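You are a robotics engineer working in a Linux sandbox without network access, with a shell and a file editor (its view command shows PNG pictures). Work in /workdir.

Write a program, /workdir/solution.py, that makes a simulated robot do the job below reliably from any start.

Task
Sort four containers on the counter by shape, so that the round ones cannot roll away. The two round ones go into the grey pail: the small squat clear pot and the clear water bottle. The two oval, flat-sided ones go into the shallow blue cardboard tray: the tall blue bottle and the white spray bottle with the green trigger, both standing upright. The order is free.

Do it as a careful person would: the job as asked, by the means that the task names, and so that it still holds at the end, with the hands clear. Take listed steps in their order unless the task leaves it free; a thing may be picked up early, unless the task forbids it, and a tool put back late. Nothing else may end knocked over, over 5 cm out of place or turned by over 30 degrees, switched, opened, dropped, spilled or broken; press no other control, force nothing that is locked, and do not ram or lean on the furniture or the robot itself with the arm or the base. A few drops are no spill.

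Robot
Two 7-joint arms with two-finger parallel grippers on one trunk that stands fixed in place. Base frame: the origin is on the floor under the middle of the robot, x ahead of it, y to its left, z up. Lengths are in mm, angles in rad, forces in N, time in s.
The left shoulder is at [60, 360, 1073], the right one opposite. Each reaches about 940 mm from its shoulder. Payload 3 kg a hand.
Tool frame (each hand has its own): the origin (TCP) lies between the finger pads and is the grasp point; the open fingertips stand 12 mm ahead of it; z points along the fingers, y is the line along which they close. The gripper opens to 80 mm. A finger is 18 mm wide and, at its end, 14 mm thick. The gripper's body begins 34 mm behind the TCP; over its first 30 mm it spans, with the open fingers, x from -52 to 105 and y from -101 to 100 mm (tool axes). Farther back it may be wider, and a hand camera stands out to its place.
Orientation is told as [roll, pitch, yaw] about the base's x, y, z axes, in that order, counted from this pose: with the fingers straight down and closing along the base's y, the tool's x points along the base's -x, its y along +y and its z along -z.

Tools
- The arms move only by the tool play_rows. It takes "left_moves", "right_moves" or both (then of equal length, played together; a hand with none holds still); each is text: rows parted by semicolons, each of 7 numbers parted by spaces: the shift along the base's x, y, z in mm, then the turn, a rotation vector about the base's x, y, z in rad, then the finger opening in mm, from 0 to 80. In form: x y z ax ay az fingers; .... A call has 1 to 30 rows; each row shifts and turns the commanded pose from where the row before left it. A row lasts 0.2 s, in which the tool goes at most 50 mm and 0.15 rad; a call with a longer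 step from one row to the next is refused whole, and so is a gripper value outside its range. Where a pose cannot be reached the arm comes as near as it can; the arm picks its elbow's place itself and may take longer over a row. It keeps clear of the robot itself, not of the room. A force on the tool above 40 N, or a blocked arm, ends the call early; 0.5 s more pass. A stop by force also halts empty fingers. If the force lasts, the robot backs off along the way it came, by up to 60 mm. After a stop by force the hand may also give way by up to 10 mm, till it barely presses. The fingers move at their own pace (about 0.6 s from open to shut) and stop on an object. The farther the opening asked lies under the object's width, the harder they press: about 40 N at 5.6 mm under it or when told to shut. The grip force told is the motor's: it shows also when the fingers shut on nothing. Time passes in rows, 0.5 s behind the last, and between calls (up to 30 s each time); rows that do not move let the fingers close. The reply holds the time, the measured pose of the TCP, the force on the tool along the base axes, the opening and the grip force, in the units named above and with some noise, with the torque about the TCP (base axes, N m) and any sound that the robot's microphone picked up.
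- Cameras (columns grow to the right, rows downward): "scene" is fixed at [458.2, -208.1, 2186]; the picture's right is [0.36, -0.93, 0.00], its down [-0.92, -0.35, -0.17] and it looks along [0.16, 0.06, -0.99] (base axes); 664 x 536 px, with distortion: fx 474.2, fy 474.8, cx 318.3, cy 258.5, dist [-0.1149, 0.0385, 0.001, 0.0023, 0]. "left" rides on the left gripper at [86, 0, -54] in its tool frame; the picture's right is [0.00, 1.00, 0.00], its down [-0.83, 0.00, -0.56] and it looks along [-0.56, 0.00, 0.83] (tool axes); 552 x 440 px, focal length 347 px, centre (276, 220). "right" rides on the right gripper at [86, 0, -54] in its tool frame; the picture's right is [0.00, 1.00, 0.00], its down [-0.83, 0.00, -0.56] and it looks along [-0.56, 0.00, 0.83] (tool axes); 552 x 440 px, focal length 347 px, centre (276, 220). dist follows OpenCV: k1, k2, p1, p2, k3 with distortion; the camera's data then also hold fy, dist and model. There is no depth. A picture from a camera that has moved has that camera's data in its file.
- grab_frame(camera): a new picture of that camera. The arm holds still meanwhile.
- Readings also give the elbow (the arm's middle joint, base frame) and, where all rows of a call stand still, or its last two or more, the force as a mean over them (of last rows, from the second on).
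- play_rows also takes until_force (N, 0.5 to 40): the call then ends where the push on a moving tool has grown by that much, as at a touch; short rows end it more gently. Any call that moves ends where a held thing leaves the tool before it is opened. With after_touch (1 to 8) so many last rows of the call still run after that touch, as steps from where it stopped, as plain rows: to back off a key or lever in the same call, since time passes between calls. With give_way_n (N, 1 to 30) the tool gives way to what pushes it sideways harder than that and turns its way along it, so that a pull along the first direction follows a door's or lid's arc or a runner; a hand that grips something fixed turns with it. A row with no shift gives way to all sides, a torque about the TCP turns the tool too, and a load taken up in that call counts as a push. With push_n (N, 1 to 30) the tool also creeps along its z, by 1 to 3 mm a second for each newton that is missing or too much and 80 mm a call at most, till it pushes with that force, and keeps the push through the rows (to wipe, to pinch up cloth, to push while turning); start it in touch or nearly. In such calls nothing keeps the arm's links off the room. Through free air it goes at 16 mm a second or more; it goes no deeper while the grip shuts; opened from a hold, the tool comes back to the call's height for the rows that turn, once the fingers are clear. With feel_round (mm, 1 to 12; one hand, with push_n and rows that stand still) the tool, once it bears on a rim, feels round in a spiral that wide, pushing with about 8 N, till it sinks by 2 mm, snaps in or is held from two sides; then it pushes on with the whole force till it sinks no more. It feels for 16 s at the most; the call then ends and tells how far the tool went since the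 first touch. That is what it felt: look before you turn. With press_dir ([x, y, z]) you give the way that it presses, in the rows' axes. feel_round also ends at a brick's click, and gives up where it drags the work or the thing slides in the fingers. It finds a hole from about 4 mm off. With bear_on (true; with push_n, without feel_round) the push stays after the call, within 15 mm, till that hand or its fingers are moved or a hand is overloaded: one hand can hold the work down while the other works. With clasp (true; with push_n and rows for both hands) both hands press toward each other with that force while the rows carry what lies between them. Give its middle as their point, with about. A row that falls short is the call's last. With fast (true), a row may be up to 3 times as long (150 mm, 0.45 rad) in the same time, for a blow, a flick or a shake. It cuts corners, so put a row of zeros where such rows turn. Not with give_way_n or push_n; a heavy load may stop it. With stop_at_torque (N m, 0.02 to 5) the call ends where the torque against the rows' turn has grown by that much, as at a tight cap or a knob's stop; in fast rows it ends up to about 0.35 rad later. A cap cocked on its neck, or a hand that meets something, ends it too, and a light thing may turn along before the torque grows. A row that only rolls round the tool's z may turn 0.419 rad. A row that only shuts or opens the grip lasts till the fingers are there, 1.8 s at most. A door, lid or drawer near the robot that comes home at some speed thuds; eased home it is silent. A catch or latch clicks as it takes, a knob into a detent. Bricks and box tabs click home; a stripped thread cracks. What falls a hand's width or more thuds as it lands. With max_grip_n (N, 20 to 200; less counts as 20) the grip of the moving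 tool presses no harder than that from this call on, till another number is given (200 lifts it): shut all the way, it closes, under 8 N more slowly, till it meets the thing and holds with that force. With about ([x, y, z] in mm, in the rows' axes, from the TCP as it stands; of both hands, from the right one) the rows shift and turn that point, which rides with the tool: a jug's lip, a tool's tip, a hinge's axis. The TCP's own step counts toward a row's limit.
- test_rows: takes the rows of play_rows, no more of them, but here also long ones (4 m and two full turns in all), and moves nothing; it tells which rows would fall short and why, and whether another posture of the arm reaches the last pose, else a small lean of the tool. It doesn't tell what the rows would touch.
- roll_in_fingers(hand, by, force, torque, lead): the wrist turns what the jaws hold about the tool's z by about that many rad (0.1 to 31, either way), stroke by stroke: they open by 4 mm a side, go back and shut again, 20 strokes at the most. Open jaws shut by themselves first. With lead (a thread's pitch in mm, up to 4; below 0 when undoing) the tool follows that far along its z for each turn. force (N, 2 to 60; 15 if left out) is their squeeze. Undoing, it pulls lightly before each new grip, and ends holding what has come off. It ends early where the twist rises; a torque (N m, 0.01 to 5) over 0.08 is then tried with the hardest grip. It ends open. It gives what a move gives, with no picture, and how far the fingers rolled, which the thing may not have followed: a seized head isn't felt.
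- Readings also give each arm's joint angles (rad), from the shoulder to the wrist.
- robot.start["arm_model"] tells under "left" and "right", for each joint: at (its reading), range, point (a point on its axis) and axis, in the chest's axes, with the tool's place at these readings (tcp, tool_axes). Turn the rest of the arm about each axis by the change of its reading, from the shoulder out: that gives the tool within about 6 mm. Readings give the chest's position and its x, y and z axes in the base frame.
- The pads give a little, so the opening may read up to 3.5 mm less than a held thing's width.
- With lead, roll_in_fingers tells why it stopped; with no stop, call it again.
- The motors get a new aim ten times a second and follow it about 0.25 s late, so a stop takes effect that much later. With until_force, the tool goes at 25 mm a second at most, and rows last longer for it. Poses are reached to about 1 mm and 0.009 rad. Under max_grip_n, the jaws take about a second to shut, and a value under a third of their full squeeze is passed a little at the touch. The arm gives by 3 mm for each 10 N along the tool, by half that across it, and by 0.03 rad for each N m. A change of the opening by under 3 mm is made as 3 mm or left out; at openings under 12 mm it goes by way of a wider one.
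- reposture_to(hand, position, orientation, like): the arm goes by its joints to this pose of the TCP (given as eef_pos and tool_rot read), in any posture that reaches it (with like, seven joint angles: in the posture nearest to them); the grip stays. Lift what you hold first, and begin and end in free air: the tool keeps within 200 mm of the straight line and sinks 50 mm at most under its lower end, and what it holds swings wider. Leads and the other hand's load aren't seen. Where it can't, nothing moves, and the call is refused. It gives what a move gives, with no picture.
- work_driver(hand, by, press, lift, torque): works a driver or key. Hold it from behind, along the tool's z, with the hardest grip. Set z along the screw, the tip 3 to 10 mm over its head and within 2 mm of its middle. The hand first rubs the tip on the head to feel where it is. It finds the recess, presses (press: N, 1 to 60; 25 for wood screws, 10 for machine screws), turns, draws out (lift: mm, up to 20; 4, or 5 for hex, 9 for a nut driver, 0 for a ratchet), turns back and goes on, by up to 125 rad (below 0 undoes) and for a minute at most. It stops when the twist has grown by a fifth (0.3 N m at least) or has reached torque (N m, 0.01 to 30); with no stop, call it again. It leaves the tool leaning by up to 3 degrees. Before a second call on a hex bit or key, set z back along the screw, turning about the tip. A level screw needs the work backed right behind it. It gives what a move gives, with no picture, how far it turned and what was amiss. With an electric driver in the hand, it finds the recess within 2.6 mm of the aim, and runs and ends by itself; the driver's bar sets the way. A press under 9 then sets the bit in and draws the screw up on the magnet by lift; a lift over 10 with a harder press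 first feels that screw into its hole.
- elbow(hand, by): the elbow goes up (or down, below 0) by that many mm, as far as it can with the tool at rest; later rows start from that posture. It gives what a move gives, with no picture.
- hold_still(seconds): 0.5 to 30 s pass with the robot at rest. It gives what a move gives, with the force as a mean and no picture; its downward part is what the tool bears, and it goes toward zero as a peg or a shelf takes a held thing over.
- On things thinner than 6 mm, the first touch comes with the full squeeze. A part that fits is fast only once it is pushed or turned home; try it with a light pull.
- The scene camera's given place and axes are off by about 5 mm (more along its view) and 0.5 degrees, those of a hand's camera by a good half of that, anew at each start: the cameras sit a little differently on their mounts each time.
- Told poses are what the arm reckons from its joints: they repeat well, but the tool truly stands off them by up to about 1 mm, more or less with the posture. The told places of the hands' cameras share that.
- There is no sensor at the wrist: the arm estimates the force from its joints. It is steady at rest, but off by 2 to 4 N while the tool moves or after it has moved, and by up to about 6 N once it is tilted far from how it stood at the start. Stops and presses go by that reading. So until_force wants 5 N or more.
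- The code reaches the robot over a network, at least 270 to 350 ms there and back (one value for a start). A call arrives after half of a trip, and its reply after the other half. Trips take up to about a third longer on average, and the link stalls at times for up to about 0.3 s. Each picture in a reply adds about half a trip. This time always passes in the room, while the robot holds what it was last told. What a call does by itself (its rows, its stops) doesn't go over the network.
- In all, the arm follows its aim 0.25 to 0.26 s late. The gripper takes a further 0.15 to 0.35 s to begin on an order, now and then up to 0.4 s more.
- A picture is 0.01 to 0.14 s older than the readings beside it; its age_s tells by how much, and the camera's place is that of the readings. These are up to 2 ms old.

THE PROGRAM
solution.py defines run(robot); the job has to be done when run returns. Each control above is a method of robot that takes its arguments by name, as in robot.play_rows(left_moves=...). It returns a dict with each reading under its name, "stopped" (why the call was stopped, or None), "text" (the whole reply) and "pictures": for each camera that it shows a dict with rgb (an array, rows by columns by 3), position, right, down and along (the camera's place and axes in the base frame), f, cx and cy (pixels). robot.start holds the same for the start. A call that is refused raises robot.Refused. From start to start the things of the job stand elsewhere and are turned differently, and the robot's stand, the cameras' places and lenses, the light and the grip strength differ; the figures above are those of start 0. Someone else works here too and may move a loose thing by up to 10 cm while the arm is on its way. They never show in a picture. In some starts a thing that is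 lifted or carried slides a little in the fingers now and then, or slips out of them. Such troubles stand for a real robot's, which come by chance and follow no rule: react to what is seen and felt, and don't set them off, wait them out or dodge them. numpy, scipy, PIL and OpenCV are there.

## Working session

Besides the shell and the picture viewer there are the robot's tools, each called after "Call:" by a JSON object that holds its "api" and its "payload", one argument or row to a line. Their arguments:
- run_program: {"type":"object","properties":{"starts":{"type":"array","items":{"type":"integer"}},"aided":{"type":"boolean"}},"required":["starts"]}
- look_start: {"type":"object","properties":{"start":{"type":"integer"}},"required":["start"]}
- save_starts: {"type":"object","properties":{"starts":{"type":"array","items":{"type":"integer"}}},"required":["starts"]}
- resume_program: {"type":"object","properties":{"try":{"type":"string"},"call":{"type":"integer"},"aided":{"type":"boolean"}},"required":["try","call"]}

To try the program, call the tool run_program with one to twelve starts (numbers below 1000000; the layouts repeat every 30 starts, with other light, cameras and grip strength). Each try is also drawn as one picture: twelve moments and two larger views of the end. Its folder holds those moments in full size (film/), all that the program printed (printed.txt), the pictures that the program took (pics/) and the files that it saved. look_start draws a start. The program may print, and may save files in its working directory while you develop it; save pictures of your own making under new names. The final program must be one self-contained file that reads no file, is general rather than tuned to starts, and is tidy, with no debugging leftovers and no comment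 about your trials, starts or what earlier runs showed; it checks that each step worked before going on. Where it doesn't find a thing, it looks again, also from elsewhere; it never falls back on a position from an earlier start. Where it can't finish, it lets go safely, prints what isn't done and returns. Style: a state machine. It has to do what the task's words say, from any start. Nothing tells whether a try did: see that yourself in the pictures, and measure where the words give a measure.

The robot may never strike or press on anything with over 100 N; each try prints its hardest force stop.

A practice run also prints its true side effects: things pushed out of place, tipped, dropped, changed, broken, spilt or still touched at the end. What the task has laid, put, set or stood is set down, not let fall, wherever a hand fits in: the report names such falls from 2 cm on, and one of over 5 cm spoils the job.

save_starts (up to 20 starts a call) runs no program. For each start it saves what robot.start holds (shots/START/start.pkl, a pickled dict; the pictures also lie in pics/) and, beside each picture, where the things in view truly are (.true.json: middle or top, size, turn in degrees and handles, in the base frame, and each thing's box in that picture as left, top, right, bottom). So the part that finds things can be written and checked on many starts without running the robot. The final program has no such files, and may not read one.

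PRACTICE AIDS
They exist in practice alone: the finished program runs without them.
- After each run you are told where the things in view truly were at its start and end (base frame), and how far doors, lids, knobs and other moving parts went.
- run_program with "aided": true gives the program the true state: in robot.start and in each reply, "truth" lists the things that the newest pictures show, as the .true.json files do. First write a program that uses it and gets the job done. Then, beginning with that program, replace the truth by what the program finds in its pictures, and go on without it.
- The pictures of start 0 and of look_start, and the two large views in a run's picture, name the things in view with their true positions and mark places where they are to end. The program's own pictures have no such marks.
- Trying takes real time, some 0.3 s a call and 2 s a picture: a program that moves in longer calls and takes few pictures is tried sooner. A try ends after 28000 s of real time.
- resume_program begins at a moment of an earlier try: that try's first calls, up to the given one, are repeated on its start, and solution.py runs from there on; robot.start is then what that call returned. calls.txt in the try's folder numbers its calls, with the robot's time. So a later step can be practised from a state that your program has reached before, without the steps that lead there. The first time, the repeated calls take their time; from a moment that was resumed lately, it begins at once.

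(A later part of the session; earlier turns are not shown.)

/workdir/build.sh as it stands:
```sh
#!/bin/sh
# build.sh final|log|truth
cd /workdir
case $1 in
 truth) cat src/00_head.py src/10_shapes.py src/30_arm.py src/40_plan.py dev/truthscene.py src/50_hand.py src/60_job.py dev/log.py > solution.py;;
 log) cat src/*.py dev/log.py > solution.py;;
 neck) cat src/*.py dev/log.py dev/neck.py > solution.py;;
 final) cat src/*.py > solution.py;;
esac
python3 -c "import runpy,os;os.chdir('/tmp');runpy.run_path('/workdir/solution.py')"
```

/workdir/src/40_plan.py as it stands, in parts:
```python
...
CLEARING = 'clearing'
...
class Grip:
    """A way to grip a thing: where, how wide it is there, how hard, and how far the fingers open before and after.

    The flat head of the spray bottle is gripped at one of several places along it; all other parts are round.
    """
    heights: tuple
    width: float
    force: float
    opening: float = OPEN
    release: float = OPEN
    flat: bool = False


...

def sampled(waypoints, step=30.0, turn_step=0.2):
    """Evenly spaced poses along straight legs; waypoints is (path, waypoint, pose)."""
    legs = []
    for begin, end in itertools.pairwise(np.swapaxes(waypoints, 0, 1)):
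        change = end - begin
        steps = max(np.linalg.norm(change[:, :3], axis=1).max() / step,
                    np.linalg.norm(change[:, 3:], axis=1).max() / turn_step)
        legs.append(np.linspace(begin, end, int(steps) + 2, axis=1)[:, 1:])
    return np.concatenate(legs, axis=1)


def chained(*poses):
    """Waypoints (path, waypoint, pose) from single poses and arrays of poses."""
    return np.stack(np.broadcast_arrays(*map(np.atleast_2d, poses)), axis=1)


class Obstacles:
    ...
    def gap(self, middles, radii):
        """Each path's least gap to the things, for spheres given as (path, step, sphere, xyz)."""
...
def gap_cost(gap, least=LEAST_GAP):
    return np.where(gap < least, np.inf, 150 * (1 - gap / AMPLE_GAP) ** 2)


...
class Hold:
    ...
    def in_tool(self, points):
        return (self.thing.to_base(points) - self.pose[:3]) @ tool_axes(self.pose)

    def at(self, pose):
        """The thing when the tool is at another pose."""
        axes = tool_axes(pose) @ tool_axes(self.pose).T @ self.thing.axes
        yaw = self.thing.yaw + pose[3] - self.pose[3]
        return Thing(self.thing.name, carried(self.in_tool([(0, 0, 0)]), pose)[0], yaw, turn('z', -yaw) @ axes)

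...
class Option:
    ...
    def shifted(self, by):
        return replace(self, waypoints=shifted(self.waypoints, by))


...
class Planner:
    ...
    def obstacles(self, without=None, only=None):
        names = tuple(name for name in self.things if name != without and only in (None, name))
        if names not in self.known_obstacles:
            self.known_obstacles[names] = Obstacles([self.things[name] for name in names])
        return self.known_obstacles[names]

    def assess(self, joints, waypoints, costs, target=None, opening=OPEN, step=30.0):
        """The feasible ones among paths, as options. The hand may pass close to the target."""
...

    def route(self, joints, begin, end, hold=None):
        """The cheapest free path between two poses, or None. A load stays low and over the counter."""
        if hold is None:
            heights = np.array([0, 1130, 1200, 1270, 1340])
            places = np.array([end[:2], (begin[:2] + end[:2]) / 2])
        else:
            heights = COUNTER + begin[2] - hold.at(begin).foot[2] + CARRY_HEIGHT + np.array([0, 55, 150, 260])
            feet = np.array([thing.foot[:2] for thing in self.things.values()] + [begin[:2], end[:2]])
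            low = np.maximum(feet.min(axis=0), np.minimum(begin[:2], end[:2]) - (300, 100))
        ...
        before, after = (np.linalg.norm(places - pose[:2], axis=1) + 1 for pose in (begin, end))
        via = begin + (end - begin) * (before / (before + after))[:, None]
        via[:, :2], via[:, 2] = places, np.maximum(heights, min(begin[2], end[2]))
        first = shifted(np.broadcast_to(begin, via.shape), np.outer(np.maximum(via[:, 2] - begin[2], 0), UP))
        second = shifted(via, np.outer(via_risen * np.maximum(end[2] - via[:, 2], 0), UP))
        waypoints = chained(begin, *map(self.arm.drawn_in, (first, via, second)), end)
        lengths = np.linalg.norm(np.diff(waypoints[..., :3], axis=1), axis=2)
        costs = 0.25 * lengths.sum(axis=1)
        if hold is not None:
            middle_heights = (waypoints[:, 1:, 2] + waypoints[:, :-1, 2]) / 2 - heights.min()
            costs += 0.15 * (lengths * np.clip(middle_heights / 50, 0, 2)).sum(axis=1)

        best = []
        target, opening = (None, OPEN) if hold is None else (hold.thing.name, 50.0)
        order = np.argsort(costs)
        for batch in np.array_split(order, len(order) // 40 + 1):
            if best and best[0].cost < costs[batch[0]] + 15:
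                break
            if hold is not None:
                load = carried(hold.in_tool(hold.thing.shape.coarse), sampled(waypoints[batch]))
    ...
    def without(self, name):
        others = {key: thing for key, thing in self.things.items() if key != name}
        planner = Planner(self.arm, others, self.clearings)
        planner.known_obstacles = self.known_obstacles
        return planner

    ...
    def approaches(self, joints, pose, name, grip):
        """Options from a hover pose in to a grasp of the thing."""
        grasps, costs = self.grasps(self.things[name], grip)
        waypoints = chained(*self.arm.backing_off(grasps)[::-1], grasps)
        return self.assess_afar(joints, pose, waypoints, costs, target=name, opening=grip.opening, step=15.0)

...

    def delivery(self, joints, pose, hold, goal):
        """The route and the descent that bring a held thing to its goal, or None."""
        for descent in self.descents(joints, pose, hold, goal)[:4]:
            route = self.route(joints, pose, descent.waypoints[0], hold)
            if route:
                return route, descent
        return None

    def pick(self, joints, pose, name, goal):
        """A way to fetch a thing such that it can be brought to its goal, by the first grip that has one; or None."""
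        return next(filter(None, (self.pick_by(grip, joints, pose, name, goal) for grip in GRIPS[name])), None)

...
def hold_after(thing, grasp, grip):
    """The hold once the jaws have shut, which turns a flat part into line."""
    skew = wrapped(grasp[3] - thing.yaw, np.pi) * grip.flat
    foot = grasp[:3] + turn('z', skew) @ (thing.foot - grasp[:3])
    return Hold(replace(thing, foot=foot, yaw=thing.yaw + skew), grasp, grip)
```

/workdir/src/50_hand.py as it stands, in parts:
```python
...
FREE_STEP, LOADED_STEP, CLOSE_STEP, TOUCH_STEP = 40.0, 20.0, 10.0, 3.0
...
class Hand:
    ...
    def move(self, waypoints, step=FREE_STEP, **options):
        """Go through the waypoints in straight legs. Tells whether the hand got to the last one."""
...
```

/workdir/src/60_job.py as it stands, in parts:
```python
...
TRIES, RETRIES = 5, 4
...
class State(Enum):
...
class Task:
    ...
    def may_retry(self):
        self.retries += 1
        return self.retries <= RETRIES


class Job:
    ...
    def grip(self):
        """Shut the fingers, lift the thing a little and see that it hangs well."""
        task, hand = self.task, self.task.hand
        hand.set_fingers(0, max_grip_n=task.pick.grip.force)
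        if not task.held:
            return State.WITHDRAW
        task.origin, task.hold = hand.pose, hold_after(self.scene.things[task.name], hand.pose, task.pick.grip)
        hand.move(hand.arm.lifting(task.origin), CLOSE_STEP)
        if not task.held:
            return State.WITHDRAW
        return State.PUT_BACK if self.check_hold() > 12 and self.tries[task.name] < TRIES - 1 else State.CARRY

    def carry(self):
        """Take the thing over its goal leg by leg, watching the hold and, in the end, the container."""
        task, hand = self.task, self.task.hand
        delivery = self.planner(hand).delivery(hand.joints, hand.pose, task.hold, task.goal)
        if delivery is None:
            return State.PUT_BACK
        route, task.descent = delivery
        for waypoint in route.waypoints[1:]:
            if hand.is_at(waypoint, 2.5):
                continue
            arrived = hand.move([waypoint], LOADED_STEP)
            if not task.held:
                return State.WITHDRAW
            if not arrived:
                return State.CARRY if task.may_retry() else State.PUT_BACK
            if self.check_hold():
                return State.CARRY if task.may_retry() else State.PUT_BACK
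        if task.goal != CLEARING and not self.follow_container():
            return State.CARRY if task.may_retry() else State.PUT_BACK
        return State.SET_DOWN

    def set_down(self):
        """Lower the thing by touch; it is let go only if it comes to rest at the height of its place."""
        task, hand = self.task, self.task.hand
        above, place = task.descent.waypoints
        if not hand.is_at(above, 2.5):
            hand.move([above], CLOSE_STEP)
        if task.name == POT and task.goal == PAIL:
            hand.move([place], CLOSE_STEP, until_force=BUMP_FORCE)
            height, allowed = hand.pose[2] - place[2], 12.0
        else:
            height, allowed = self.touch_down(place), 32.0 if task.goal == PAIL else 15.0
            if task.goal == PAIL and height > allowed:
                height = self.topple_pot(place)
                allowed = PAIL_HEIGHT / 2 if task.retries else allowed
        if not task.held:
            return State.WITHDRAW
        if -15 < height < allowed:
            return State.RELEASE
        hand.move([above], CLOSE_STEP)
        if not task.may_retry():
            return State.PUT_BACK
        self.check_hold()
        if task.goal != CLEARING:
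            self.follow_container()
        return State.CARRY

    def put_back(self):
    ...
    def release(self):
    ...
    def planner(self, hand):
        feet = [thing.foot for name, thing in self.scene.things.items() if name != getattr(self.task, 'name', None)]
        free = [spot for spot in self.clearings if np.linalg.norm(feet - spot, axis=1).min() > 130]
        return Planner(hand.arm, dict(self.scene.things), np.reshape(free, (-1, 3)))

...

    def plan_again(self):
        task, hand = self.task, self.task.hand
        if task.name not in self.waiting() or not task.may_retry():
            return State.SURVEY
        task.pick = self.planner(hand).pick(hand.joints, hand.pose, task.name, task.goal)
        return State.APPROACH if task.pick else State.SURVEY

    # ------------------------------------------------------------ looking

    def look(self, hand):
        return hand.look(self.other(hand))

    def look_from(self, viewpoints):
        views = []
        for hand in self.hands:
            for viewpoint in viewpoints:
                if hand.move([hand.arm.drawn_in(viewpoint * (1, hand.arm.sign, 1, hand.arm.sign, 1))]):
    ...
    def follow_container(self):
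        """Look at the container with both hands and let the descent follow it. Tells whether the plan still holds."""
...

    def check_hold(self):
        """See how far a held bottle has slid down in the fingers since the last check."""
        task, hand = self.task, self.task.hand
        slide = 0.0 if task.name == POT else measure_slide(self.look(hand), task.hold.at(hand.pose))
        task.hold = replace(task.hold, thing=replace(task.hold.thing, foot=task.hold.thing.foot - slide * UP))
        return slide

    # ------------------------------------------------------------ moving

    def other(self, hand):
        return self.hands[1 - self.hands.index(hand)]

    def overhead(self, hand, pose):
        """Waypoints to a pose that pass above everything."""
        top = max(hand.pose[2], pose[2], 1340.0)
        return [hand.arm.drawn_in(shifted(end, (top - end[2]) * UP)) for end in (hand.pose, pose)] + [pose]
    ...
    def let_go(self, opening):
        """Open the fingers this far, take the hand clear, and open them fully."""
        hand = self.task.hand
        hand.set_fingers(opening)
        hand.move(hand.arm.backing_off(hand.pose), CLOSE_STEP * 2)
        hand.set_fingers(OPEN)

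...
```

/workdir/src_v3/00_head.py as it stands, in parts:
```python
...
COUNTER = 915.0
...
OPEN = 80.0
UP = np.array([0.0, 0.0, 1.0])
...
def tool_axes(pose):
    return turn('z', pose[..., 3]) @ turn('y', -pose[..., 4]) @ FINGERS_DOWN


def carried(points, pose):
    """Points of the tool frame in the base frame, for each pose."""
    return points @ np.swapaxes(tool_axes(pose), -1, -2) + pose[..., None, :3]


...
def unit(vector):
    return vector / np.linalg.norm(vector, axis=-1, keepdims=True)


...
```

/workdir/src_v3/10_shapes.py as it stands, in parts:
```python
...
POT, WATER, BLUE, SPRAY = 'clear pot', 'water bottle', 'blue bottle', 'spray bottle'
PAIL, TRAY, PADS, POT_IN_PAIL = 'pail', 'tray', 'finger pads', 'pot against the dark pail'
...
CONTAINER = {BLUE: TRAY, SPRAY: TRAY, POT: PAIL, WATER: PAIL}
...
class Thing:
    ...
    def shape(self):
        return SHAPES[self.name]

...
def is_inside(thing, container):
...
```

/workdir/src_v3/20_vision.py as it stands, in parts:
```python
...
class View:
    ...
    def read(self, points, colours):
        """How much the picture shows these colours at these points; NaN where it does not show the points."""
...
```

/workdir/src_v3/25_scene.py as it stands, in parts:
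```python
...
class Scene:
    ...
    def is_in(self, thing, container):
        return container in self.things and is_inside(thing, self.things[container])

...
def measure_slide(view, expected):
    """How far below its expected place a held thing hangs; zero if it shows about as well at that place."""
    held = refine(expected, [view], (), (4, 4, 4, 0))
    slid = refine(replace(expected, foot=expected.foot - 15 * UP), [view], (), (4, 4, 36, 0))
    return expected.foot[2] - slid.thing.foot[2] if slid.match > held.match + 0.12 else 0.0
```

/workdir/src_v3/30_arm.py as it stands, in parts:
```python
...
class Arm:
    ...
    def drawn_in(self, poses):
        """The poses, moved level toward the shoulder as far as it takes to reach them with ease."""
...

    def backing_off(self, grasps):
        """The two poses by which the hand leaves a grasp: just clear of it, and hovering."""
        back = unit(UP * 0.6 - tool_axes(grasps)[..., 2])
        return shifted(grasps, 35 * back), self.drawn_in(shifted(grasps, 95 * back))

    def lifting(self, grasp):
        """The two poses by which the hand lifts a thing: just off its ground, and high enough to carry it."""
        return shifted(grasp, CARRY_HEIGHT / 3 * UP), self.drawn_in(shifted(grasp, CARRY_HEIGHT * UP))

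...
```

View /workdir/view/neck.png

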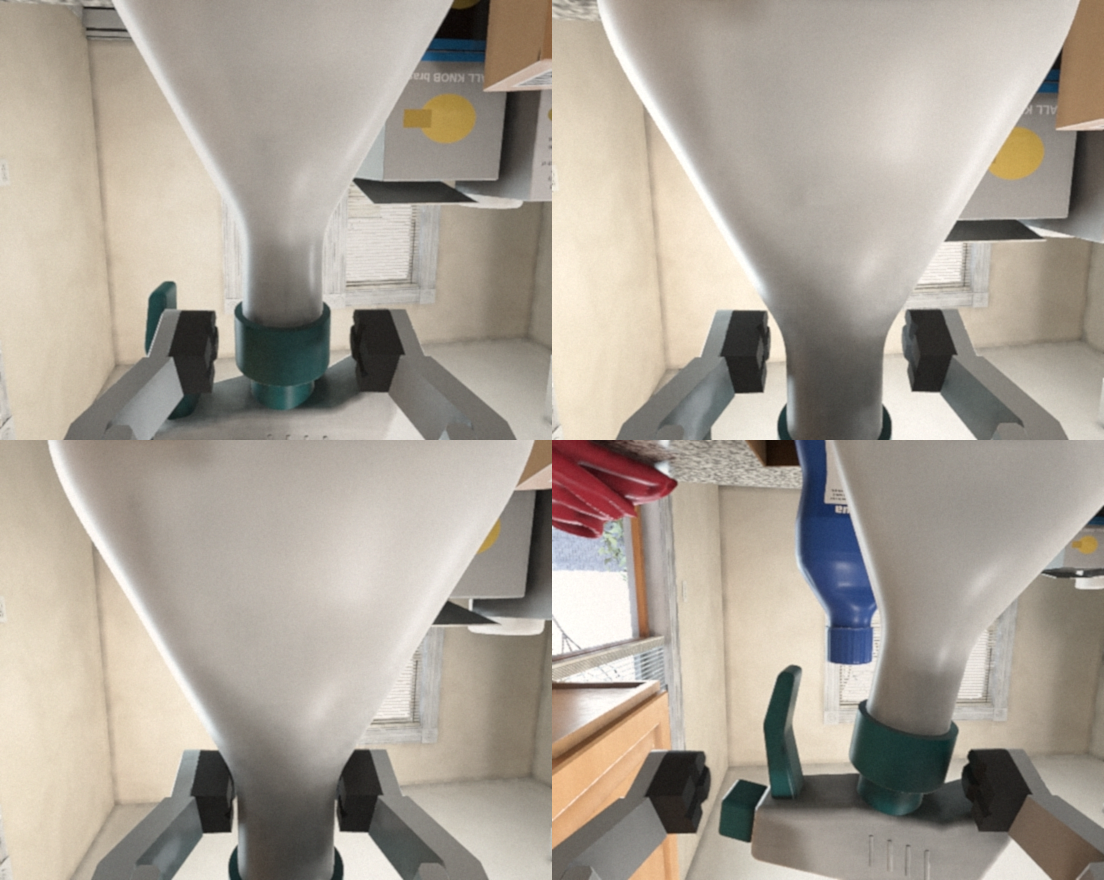

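```bash
cd /workdir && python3 - <<'E'
p='src/30_arm.py'; s=open(p).read()
old=s[s.index("    def backing_off("):s.index("    def lifting(")]
new='''    def backing_off(self, grasps, level):
        """The two poses by which the hand leaves a grasp, level at first if asked: just clear of it, and hovering."""
        fingers = tool_axes(grasps)[..., 2]
        back = unit(UP * 0.6 - fingers)
        clear = -50 * fingers * (1, 1, 0) if level else 35 * back
        return shifted(grasps, clear), self.drawn_in(shifted(grasps, clear + 60 * back))

'''
s=s.replace(old,new); open(p,'w').write(s)
p='src/40_plan.py'; s=open(p).read()
old=s[s.index("    \"\"\"A way to grip a thing"):s.index("def sampled(")]
new='''    """A way to grip a thing: where, how wide it is there, how hard, and how far the fingers open before and after."""
    heights: tuple
    width: float
    force: float
    opening: float = OPEN
    release: float = OPEN
    flat: bool = False      # the part is not round, so the fingers must close across it
    overhung: bool = False  # the fingers must come and go level


SPRAY_HEAD = Grip((245, 251, 258), 24, 60, flat=True)
SPRAY_NECK = Grip((188, 193), 30, 60, opening=44, release=44, overhung=True)
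GRIPS = {POT: [Grip((17, 22), 64, 20, release=73)], WATER: [Grip((203, 209), 31.5, 40)],
         BLUE: [Grip((241, 250), 49, 60)], SPRAY: [SPRAY_HEAD, SPRAY_NECK]}


'''
s=s.replace(old,new)
s=s.replace("self.arm.backing_off(grasps)[::-1]","self.arm.backing_off(grasps, grip.overhung)[::-1]")
open(p,'w').write(s)
p='src/60_job.py'; s=open(p).read()
s=s.replace("hand.arm.backing_off(hand.pose)","hand.arm.backing_off(hand.pose, self.task.pick.grip.overhung)")
open(p,'w').write(s)
E
./build.sh neck
```

```text
(no output)
```

Call:
{"api": "run_program", "payload": {
  "starts": [103,138,126,128,99,107],
  "aided": true
}}

```text
start 103: the program ran to its end; ended at 145 s after 70 calls; force stops 0; side effects: none; picture: runs/030_start103/film.png
truly, at the start (base frame, mm): spray bottle middle [888.0, -263.0, 1050.0], turned 96.0 degrees; painting set box top [655.0, -600.0, 918.0], turned -169.0 degrees; fabric softener middle [567.0, -281.0, 1046.0], turned 177.0 degrees; touch-up pot middle [520.0, -75.0, 925.0], turned -56.0 degrees; water bottle middle [789.0, 13.0, 1021.0], turned 26.0 degrees; lid middle [567.0, -281.0, 1163.0], turned 177.0 degrees; lid middle [789.0, 13.0, 1125.0], turned 26.0 degrees; paint pail middle [679.0, 233.0, 998.0], turned 77.0 degrees
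truly, at the end (base frame, mm): spray bottle middle [532.0, -609.0, 1087.0], turned 43.0 degrees; painting set box top [655.0, -600.0, 918.0], turned -169.0 degrees; fabric softener middle [737.0, -575.0, 1083.0], turned 178.0 degrees; touch-up pot middle [520.0, -75.0, 925.0], turned -56.0 degrees; water bottle middle [789.0, 13.0, 1021.0], turned 26.0 degrees; lid middle [737.0, -575.0, 1200.0], turned 178.0 degrees
truly, parts that move: spray bottle trigger turns from 0 (shut) to 20 (open) degrees: -0 at the start, -0 to -0 on the way, -0 at the end
Not done: the clear pot is not in its place in the pail; it could not be brought there.
Not done: the water bottle is not in its place in the pail; it could not be brought there.
 | blR11 acgydrv | spR409 acgyydrv []
{'cl': ([-159.0, -308.0, 10.0], 0), 'wa': ([110.0, -220.0, 106.0], 0)}

start 138: the program ran to its end; ended at 154 s after 72 calls; force stops 0; side effects: none; picture: runs/030_start138/film.png
truly, at the start (base frame, mm): spray bottle middle [890.0, -165.0, 1050.0], turned 99.0 degrees; painting set box top [655.0, -550.0, 918.0], turned -169.0 degrees; fabric softener middle [529.0, -153.0, 1046.0], turned 71.0 degrees; touch-up pot middle [524.0, 113.0, 925.0], turned -120.0 degrees; pail grey top [680.0, 276.0, 919.0], turned -162.0 degrees; water bottle middle [784.0, 71.0, 1021.0], turned -19.0 degrees; lid middle [529.0, -153.0, 1163.0], turned 71.0 degrees; lid middle [784.0, 71.0, 1125.0], turned -19.0 degrees; paint pail middle [680.0, 276.0, 998.0], turned -162.0 degrees
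truly, at the end (base frame, mm): spray bottle middle [531.0, -569.0, 1086.0], turned 38.0 degrees; painting set box top [655.0, -550.0, 918.0], turned -169.0 degrees; fabric softener middle [733.0, -532.0, 1083.0], turned 74.0 degrees; touch-up pot middle [524.0, 113.0, 925.0], turned -120.0 degrees; pail grey top [680.0, 276.0, 919.0], turned -162.0 degrees; water bottle middle [784.0, 71.0, 1021.0], turned -19.0 degrees; spray bottle trigger middle [502.0, -592.0, 1177.0], turned to -0.0 degrees (shut 0.0, open 20.0); lid middle [733.0, -532.0, 1200.0], turned 74.0 degrees
truly, parts that move: spray bottle trigger turns from 0 (shut) to 20 (open) degrees: -0 at the start, -0 to -0 on the way, -0 at the end
Not done: the clear pot is not in its place in the pail; it could not be brought there.
Not done: the water bottle is not in its place in the pail; it could not be brought there.
 | blR12 acgydrv | spR125 aaaacgydrv []
{'cl': ([-156.0, -163.0, 10.0], 0), 'wa': ([104.0, -205.0, 106.0], 0)}

start 126: the program ran to its end; ended at 154 s after 67 calls; force stops 0; side effects: none; picture: runs/030_start126/film.png
truly, at the start (base frame, mm): spray bottle middle [788.0, -355.0, 1050.0], turned -94.0 degrees; painting set box top [705.0, -600.0, 918.0], turned -169.0 degrees; fabric softener middle [664.0, -364.0, 1046.0], turned 163.0 degrees; touch-up pot middle [562.0, -91.0, 925.0], turned 103.0 degrees; pail grey top [709.0, 167.0, 919.0], turned -98.0 degrees; water bottle middle [870.0, 37.0, 1021.0], turned -154.0 degrees; lid middle [664.0, -364.0, 1163.0], turned 163.0 degrees; spray bottle trigger middle [791.0, -318.0, 1140.0], turned to -0.0 degrees (shut 0.0, open 20.0); paint pail middle [709.0, 167.0, 998.0], turned -98.0 degrees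; lid middle [870.0, 37.0, 1125.0], turned -154.0 degrees
truly, at the end (base frame, mm): spray bottle middle [580.0, -613.0, 1087.0], turned -97.0 degrees; painting set box top [705.0, -600.0, 918.0], turned -169.0 degrees; fabric softener middle [773.0, -577.0, 1083.0], turned 159.0 degrees; touch-up pot middle [562.0, -91.0, 925.0], turned 103.0 degrees; pail grey top [709.0, 167.0, 919.0], turned -98.0 degrees; water bottle middle [870.0, 37.0, 1021.0], turned -154.0 degrees; spray bottle trigger middle [584.0, -576.0, 1177.0], turned to -0.0 degrees (shut 0.0, open 20.0); lid middle [773.0, -577.0, 1200.0], turned 159.0 degrees
truly, parts that move: spray bottle trigger turns from 0 (shut) to 20 (open) degrees: -0 at the start, -0 to -0 on the way, -0 at the end; dishwasher rinse button slides from 0 (shut) to 3 (open) mm: -0 at the start, -0 to -0 on the way, -0 at the end; dishwasher start button slides from 0 (shut) to 3 (open) mm: -0 at the start, -0 to -0 on the way, -0 at the end; dishwasher cancel button slides from 0 (shut) to 3 (open) mm: -0 at the start, -0 to -0 on the way, -0 at the end
Not done: the clear pot is not in its place in the pail; it could not be brought there.
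Not done: the water bottle is not in its place in the pail; it could not be brought there.
 | blR19 acgydrv | spR37 acgydrv []
{'cl': ([-147.0, -258.0, 10.0], 0), 'wa': ([161.0, -130.0, 106.0], 0)}

start 128: the program ran to its end; ended at 138 s after 66 calls; force stops 0; side effects: none; picture: runs/030_start128/film.png
truly, at the start (base frame, mm): spray bottle middle [774.0, -361.0, 1050.0], turned 72.0 degrees; painting set box top [655.0, -600.0, 918.0], turned -169.0 degrees; fabric softener middle [634.0, -325.0, 1046.0], turned -81.0 degrees; touch-up pot middle [566.0, -165.0, 925.0], turned 180.0 degrees; pail grey top [617.0, 191.0, 919.0], turned 173.0 degrees; water bottle middle [553.0, 37.0, 1021.0], turned 131.0 degrees; lid middle [553.0, 37.0, 1125.0], turned 131.0 degrees; lid middle [634.0, -325.0, 1163.0], turned -81.0 degrees; spray bottle trigger middle [763.0, -396.0, 1140.0], turned to -0.0 degrees (shut 0.0, open 20.0)
truly, at the end (base frame, mm): spray bottle middle [535.0, -617.0, 1087.0], turned 36.0 degrees; painting set box top [655.0, -600.0, 918.0], turned -169.0 degrees; fabric softener middle [734.0, -576.0, 1083.0], turned -75.0 degrees; touch-up pot middle [566.0, -165.0, 925.0], turned 180.0 degrees; pail grey top [617.0, 191.0, 919.0], turned 173.0 degrees; water bottle middle [553.0, 37.0, 1021.0], turned 131.0 degrees; lid middle [734.0, -576.0, 1200.0], turned -75.0 degrees
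truly, parts that move: spray bottle trigger turns from 0 (shut) to 20 (open) degrees: -0 at the start, -0 to -0 on the way, -0 at the end
Not done: the clear pot is not in its place in the pail; it could not be brought there.
Not done: the water bottle is not in its place in the pail; it could not be brought there.
 | blR12 acgydrv | spR790 acgydrv []
{'cl': ([-51.0, -356.0, 10.0], 0), 'wa': ([-64.0, -154.0, 106.0], 0)}

start 99: the program ran to its end; ended at 138 s after 68 calls; force stops 0; side effects: none; picture: runs/030_start99/film.png
truly, at the start (base frame, mm): spray bottle middle [796.0, -360.0, 1050.0], turned 113.0 degrees; painting set box top [705.0, -600.0, 918.0], turned -169.0 degrees; fabric softener middle [583.0, -287.0, 1046.0], turned 28.0 degrees; touch-up pot middle [582.0, -55.0, 925.0], turned -129.0 degrees; pail grey top [701.0, 341.0, 919.0], turned 87.0 degrees; water bottle middle [925.0, 40.0, 1021.0], turned 89.0 degrees; lid middle [583.0, -287.0, 1163.0], turned 28.0 degrees; spray bottle trigger middle [810.0, -394.0, 1140.0], turned to -0.0 degrees (shut 0.0, open 20.0)
truly, at the end (base frame, mm): spray bottle middle [593.0, -621.0, 1087.0], turned 110.0 degrees; painting set box top [705.0, -600.0, 918.0], turned -169.0 degrees; fabric softener middle [762.0, -582.0, 1083.0], turned 30.0 degrees; touch-up pot middle [582.0, -55.0, 925.0], turned -129.0 degrees; pail grey top [701.0, 341.0, 919.0], turned 87.0 degrees; water bottle middle [925.0, 40.0, 1021.0], turned 89.0 degrees; lid middle [762.0, -582.0, 1200.0], turned 30.0 degrees
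truly, parts that move: spray bottle trigger turns from 0 (shut) to 20 (open) degrees: -0 at the start, -0 to -0 on the way, -0 at the end; dishwasher rinse button slides from 0 (shut) to 3 (open) mm: -0 at the start, -0 to -0 on the way, -0 at the end; dishwasher start button slides from 0 (shut) to 3 (open) mm: -0 at the start, -0 to -0 on the way, -0 at the end; dishwasher cancel button slides from 0 (shut) to 3 (open) mm: -0 at the start, -0 to -0 on the way, -0 at the end
Not done: the clear pot is not in its place in the pail; it could not be brought there.
Not done: the water bottle is not in its place in the pail; it could not be brought there.
 | blR30 acgydrv | spR174 acgydrv []
{'cl': ([-119.0, -396.0, 10.0], 0), 'wa': ([224.0, -301.0, 106.0], 0)}

start 107: the program ran to its end; ended at 210 s after 84 calls; force stops 0; side effects: cleaner tipped; cleaner was dropped, not set down; picture: runs/030_start107/film.png
truly, at the start (base frame, mm): spray bottle middle [635.0, -354.0, 1050.0], turned 51.0 degrees; painting set box top [655.0, -600.0, 918.0], turned -169.0 degrees; fabric softener middle [513.0, -249.0, 1046.0], turned -78.0 degrees; touch-up pot middle [518.0, -79.0, 925.0], turned -112.0 degrees; water bottle middle [863.0, 28.0, 1021.0], turned -126.0 degrees; lid middle [513.0, -249.0, 1163.0], turned -78.0 degrees; spray bottle trigger middle [613.0, -383.0, 1140.0], turned to -0.0 degrees (shut 0.0, open 20.0); paint pail middle [635.0, 144.0, 998.0], turned -88.0 degrees; lid middle [863.0, 28.0, 1125.0], turned -126.0 degrees
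truly, at the end (base frame, mm): spray bottle middle [550.0, -587.0, 994.0], turned -1.0 degrees; fabric softener middle [729.0, -581.0, 1083.0], turned -81.0 degrees; touch-up pot middle [518.0, -79.0, 925.0], turned -112.0 degrees; water bottle middle [863.0, 28.0, 1021.0], turned -126.0 degrees; lid middle [729.0, -581.0, 1200.0], turned -81.0 degrees
truly, parts that move: spray bottle trigger turns from 0 (shut) to 20 (open) degrees: -0 at the start, -0 to -0 on the way, -0 at the end; dishwasher rinse button slides from 0 (shut) to 3 (open) mm: -0 at the start, -0 to -0 on the way, -0 at the end; dishwasher start button slides from 0 (shut) to 3 (open) mm: -0 at the start, -0 to -0 on the way, -0 at the end
Not done: the spray bottle is not in its place in the tray; the spray bottle was not found.
Not done: the clear pot is not in its place in the pail; it could not be brought there.
Not done: the water bottle is not in its place in the pail; it could not be brought there.
 | blR12 acgydrv | spR1119 acgyyW ['t116 carry hand): the held thing left the tool; the comm']
{'cl': ([-117.0, -223.0, 10.0], 0), 'wa': ([228.0, -116.0, 106.0], 0)}
```

```bash
cd /workdir && for s in 107; do echo == $s; awk '/^approach spray/{f=1} f' runs/030_start$s/log.txt | grep -v "look\b" | cut -c1-140 | awk '/^survey/{c++} c<1' | head -64; done; grep "grasp" runs/030_start107/log.txt;  awk '/^approach spray/{f=1} f' runs/030_start138/log.txt | grep -v "look\b" | cut -c1-140 | head -22
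```

```text
== 107
approach spray bottle tray
   38 t92 right [581.3, -283.9, 1148.5] F [0.2, -1.4, -3.2] o 80.0 0.0  
  -> CLOSE_IN cpu 0.4  tr 7/-0 pa 3 bl 1/-1 sp 4/7 wa 3 cl 2
close_in spray bottle tray
   40 t94 right [581.4, -283.6, 1148.5] F [0.1, -1.1, -2.5] o 44.1 0.0  
   41 t97 right [603.4, -311.1, 1102.8] F [0.5, -2.3, -1.8] o 44.1 0.1  
   43 t101 right [633.0, -346.8, 1102.6] F [0.5, -1.2, -2.5] o 44.1 0.0  
  -> GRIP cpu 0.8  tr 7/-0 pa 3 bl 1/-1 sp 4/7 wa 3 cl 2
grip spray bottle tray
   45 t103 right [632.3, -346.8, 1104.2] F [0.1, -1.5, 1.5] o 30.7 36.2  
   46 t105 right [632.1, -346.6, 1142.3] F [0.9, -1.9, -11.9] o 30.7 35.7  
      truth spray bottle [ 637. -352.  915.] -> [ 637. -352.  953.] yaw -129 tilt 0
  -> CARRY cpu 0.2  tr 7/-0 pa 3 bl 1/-1 sp 4/7 wa 3 cl 2
carry spray bottle tray
   48 t108 right [597.2, -414.8, 1144.9] F [0.8, -1.3, -9.9] o 34.5 35.8  
      truth spray bottle [ 637. -352.  953.] -> [ 615. -403.  909.] yaw -149 tilt 17
  -> CARRY cpu 0.6  tr 7/-0 pa 3 bl 1/-1 sp 57/27 wa 3 cl 2
carry spray bottle tray
   50 t110 right [597.3, -413.7, 1169.5] F [1.4, -1.1, -10.4] o 34.5 36.3  
      truth spray bottle [ 615. -402.  908.] -> [ 616. -400.  933.] yaw -149 tilt 18
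   52 t112 right [596.4, -414.4, 1175.7] F [1.2, -1.3, -11.0] o 34.5 36.2  
      truth spray bottle [ 616. -401.  933.] -> [ 616. -402.  939.] yaw -149 tilt 18
   54 t116 right [533.7, -612.4, 1176.1] F [1.7, -1.6, -2.8] o 0.0 27.9 stopped in row 11 (right hand): the held thing left the tool; the co
      truth spray bottle [ 616. -402.  939.] -> [ 553. -587.  934.] yaw 179 tilt 103
  -> WITHDRAW cpu 0.6  tr 7/-0 pa 3 bl 2/-1 sp 252/59 wa 3 cl 2
withdraw spray bottle tray
   55 t117 right [533.5, -612.5, 1175.7] F [1.4, -1.5, -3.3] o 44.4 0.1  
   56 t120 right [530.5, -526.8, 1221.3] F [1.5, -1.3, -2.1] o 44.4 0.1  
   57 t121 right [530.5, -527.0, 1221.1] F [1.7, -1.2, -2.1] o 80.0 0.0  
  -> SURVEY cpu 0.0  tr 7/-0 pa 3 bl 2/-1 sp 252/59 wa 3 cl 2
  grasp [ 5.1218e+02 -2.4962e+02  1.1560e+03  1.2000e-01  1.4000e-01]
  grasp [ 6.3426e+02 -3.4996e+02  1.1030e+03 -8.9000e-01  1.1300e+00]
approach spray bottle tray
   38 t89 right [801.1, -172.1, 1153.3] F [-1.1, -0.5, 0.1] o 79.6 0.1  
  -> APPROACH cpu 2.3  tr 5/-0 pa 3 bl 1/6 sp 5/-14 wa 3 cl 2
approach spray bottle tray
   40 t94 right [806.9, -148.4, 1147.2] F [-2.1, -0.3, -0.2] o 79.6 0.0  
  -> APPROACH cpu 2.5  tr 5/-0 pa 3 bl 1/6 sp 18/-19 wa 3 cl 2
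approach spray bottle tray
   42 t99 right [826.0, -128.9, 1148.5] F [-1.9, -2.8, -1.0] o 79.6 0.1  
  -> APPROACH cpu 2.5  tr 5/-0 pa 3 bl 1/6 sp 2/3 wa 3 cl 2
approach spray bottle tray
   44 t104 right [799.6, -171.5, 1147.9] F [-2.1, 0.6, 0.6] o 79.6 0.1  
  -> CLOSE_IN cpu 0.2  tr 5/-0 pa 3 bl 1/6 sp 3/-2 wa 3 cl 2
close_in spray bottle tray
   46 t107 right [799.6, -171.4, 1148.0] F [-1.9, 0.6, 0.3] o 43.9 0.0  
   47 t110 right [843.6, -166.7, 1102.7] F [-2.9, 0.2, -0.8] o 43.9 0.1  
   49 t113 right [888.5, -161.1, 1103.8] F [-2.9, -0.3, 0.9] o 43.9 0.0  
  -> GRIP cpu 0.8  tr 5/-0 pa 3 bl 1/6 sp 3/-2 wa 3 cl 2
grip spray bottle tray
   51 t116 right [889.0, -161.3, 1103.8] F [-2.4, -2.0, 1.2] o 30.9 38.7  
   52 t118 right [888.9, -160.9, 1143.3] F [-2.0, 0.3, -7.4] o 30.9 39.1  
      truth spray bottle [ 891. -161.  915.] -> [ 891. -160.  954.] yaw -81 tilt 0
  -> CARRY cpu 0.2  tr 5/-0 pa 3 bl 1/6 sp 2/-2 wa 3 cl 2
```

```bash
cd /workdir && python3 - <<'E'
p='src/30_arm.py'; s=open(p).read()
old=s[s.index("    def backing_off("):s.index("    def lifting(")]
new='''    def backing_off(self, grasps, level):
        """The two poses by which the hand leaves a grasp, level at first if asked: just clear of it, and hovering."""
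        fingers = tool_axes(grasps)[..., 2]
        back = unit(UP * 0.6 - fingers)
        clear, hover = (-50 * fingers * (1, 1, 0), 130 * back + 35 * UP) if level else (35 * back, 95 * back)
        return shifted(grasps, clear), self.drawn_in(shifted(grasps, hover))

'''
s=s.replace(old,new); open(p,'w').write(s)

p='src/40_plan.py'; s=open(p).read()
s=s.replace('''            if hold is not None:
                load = carried(hold.in_tool(hold.thing.shape.coarse), sampled(waypoints[batch]))
                costs[batch] += gap_cost(self.obstacles(without=target).gap(load, 5.0))
''','''            if hold is not None:
                costs[batch] += self.load_costs(waypoints[batch], hold)
''')
s=s.replace('''    def route(self, joints, begin, end, hold=None):''','''    def load_costs(self, waypoints, hold):
        """What it costs that a held thing passes near the others on these paths."""
        load = carried(hold.in_tool(hold.thing.shape.coarse), sampled(waypoints))
        return gap_cost(self.obstacles(without=hold.thing.name).gap(load, 5.0))

    def route(self, joints, begin, end, hold=None):''')
s=s.replace('''    def delivery(self, joints''','''    def straight_down(self, joints, pose, hold):
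        """The descent that sets a held thing on the counter right below it, or None."""
        waypoints = chained(pose, shifted(pose, (COUNTER - hold.at(pose).foot[2]) * UP))
        options = self.without(hold.thing.name).assess(joints, waypoints, self.load_costs(waypoints, hold))
        return options[0] if options else None

    def delivery(self, joints''')
open(p,'w').write(s)

p='src/60_job.py'; s=open(p).read()
s=s.replace('''        return State.PUT_BACK if self.check_hold() > 12 and self.tries[task.name] < TRIES - 1 else State.CARRY
''','''        return self.mind_slide() or State.CARRY
''')
s=s.replace('''            if not arrived:
                return State.CARRY if task.may_retry() else State.PUT_BACK
            if self.check_hold():
                return State.CARRY if task.may_retry() else State.PUT_BACK
        if task.goal != CLEARING and not self.follow_container():
            return State.CARRY if task.may_retry() else State.PUT_BACK
        return State.SET_DOWN
''','''            if not arrived:
                return self.carry_again()
            if state := self.mind_slide():
                return state
        return State.SET_DOWN if task.goal == CLEARING or self.follow_container() else self.carry_again()
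''')
s=s.replace('''        if not task.may_retry():
            return State.PUT_BACK
        self.check_hold()
        if task.goal != CLEARING:
            self.follow_container()
        return State.CARRY
''','''        if task.goal != CLEARING:
            self.follow_container()
        return self.mind_slide() or self.carry_again()
''')
old=s[s.index("    def check_hold(self):"):s.index("    # ------------------------------------------------------------ moving")]
s=s.replace(old,"")
s=s.replace('''    # ------------------------------------------------------------ looking
''','''    def carry_again(self):
        return State.CARRY if self.task.may_retry() else State.PUT_BACK

    def mind_slide(self):
        """See whether a held bottle has slid down in the fingers, and if so tell the state that deals with it.

        After a long slide it is set down right there and gripped anew, unless it is over its goal already.
        """
        task, hand = self.task, self.task.hand
        slide = 0.0 if task.name == POT else measure_slide(self.look(hand), task.hold.at(hand.pose))
        if not slide:
            return None
        task.hold = replace(task.hold, thing=replace(task.hold.thing, foot=task.hold.thing.foot - slide * UP))
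        if slide > 12 and self.tries[task.name] < TRIES - 1 and not self.scene.is_in(task.hold.at(hand.pose), TRAY):
            descent = self.planner(hand).straight_down(hand.joints, hand.pose, task.hold)
            if descent and task.may_retry():
                task.goal, task.descent = CLEARING, descent
                return State.SET_DOWN
        return self.carry_again()

    # ------------------------------------------------------------ looking
''')
s=s.replace('''        feet = [thing.foot for name, thing in self.scene.things.items() if name != getattr(self.task, 'name', None)]
''','''        feet = [thing.foot for thing in self.scene.things.values()]
''')
open(p,'w').write(s)
E
sed -n '/def grip(self)/,/def withdraw/p' src/60_job.py
```

```text
    def grip(self):
        """Shut the fingers, lift the thing a little and see that it hangs well."""
        task, hand = self.task, self.task.hand
        hand.set_fingers(0, max_grip_n=task.pick.grip.force)
        if not task.held:
            return State.WITHDRAW
        task.origin, task.hold = hand.pose, hold_after(self.scene.things[task.name], hand.pose, task.pick.grip)
        hand.move(hand.arm.lifting(task.origin), CLOSE_STEP)
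        if not task.held:
            return State.WITHDRAW
        return self.mind_slide() or State.CARRY

    def carry(self):
        """Take the thing over its goal leg by leg, watching the hold and, in the end, the container."""
        task, hand = self.task, self.task.hand
        delivery = self.planner(hand).delivery(hand.joints, hand.pose, task.hold, task.goal)
        if delivery is None:
            return State.PUT_BACK
        route, task.descent = delivery
        for waypoint in route.waypoints[1:]:
            if hand.is_at(waypoint, 2.5):
                continue
            arrived = hand.move([waypoint], LOADED_STEP)
            if not task.held:
                return State.WITHDRAW
            if not arrived:
                return self.carry_again()
            if state := self.mind_slide():
                return state
        return State.SET_DOWN if task.goal == CLEARING or self.follow_container() else self.carry_again()

    def set_down(self):
        """Lower the thing by touch; it is let go only if it comes to rest at the height of its place."""
        task, hand = self.task, self.task.hand
        above, place = task.descent.waypoints
        if not hand.is_at(above, 2.5):
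            hand.move([above], CLOSE_STEP)
        if task.name == POT and task.goal == PAIL:
            hand.move([place], CLOSE_STEP, until_force=BUMP_FORCE)
            height, allowed = hand.pose[2] - place[2], 12.0
        else:
            height, allowed = self.touch_down(place), 32.0 if task.goal == PAIL else 15.0
            if task.goal == PAIL and height > allowed:
                height = self.topple_pot(place)
                allowed = PAIL_HEIGHT / 2 if task.retries else allowed
        if not task.held:
            return State.WITHDRAW
        if -15 < height < allowed:
            return State.RELEASE
        hand.move([above], CLOSE_STEP)
        if task.goal != CLEARING:
            self.follow_container()
        return self.mind_slide() or self.carry_again()

    def put_back(self):
        """Set the thing down where it was taken from."""
        task, hand = self.task, self.task.hand
        place = shifted(task.origin, (task.hold.thing.foot[2] - task.hold.at(task.origin).foot[2]) * UP)
        over = hand.arm.lifting(place)[-1]
        if np.linalg.norm(hand.pose[:2] - over[:2]) > 10:
            route = self.planner(hand).route(hand.joints, hand.pose, over, task.hold)
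            hand.move(route.waypoints[1:] if route else self.overhead(hand, over), LOADED_STEP)
        self.touch_down(place)
        task.goal = None
        return State.RELEASE

    def release(self):
        task, hand = self.task, self.task.hand
        thing = task.hold.at(hand.pose)
        self.scene.things[task.name] = self.scene.resting(Thing(task.name, thing.foot, thing.yaw))
        if task.goal is not None and not is_inside(task.hold.thing, self.scene.things[CONTAINER[task.name]]):
            self.clearings.append(np.r_[task.origin[:2], COUNTER])
        self.let_go(task.pick.grip.release)
        return State.VERIFY

    def verify(self):
        """See where the thing has come to rest."""
        task = self.task
        if task.name == POT and task.goal == PAIL:
            self.look_into_pail()
        else:
            self.see_target(rise=20.0 * (task.goal == PAIL))
        return State.SURVEY

    def withdraw(self):
```

```bash
cd /workdir && python3 - <<'E'
p='src/60_job.py'; s=open(p).read()
s=s.replace('''        task.origin, task.hold = hand.pose, hold_after(self.scene.things[task.name], hand.pose, task.pick.grip)
        hand.move(hand.arm.lifting(task.origin), CLOSE_STEP)
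''','''        task.hold = hold_after(self.scene.things[task.name], hand.pose, task.pick.grip)
        task.origin = task.hold.thing.foot
        self.clearings.append(task.origin)
        hand.move(hand.arm.lifting(hand.pose), CLOSE_STEP)
''')
s=s.replace('''        place = shifted(task.origin, (task.hold.thing.foot[2] - task.hold.at(task.origin).foot[2]) * UP)
''','''        place = shifted(task.hold.pose, task.origin - task.hold.thing.foot)
''')
s=s.replace("        task.goal = None\n","        task.goal = CLEARING\n")
s=s.replace('''        if task.goal is not None and not is_inside(task.hold.thing, self.scene.things[CONTAINER[task.name]]):
            self.clearings.append(np.r_[task.origin[:2], COUNTER])
''','')
s=s.replace('''    def release(self):
        task, hand = self.task, self.task.hand
        thing = task.hold.at(hand.pose)
''','''    def release(self):
        task = self.task
        thing = task.hold.at(task.hand.pose)
''')
open(p,'w').write(s)
E
./build.sh log; grep -n "origin" src/60_job.py
```

```text
33:    origin: np.ndarray = None
145:        task.origin = task.hold.thing.foot
146:        self.clearings.append(task.origin)
197:        place = shifted(task.hold.pose, task.origin - task.hold.thing.foot)
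```

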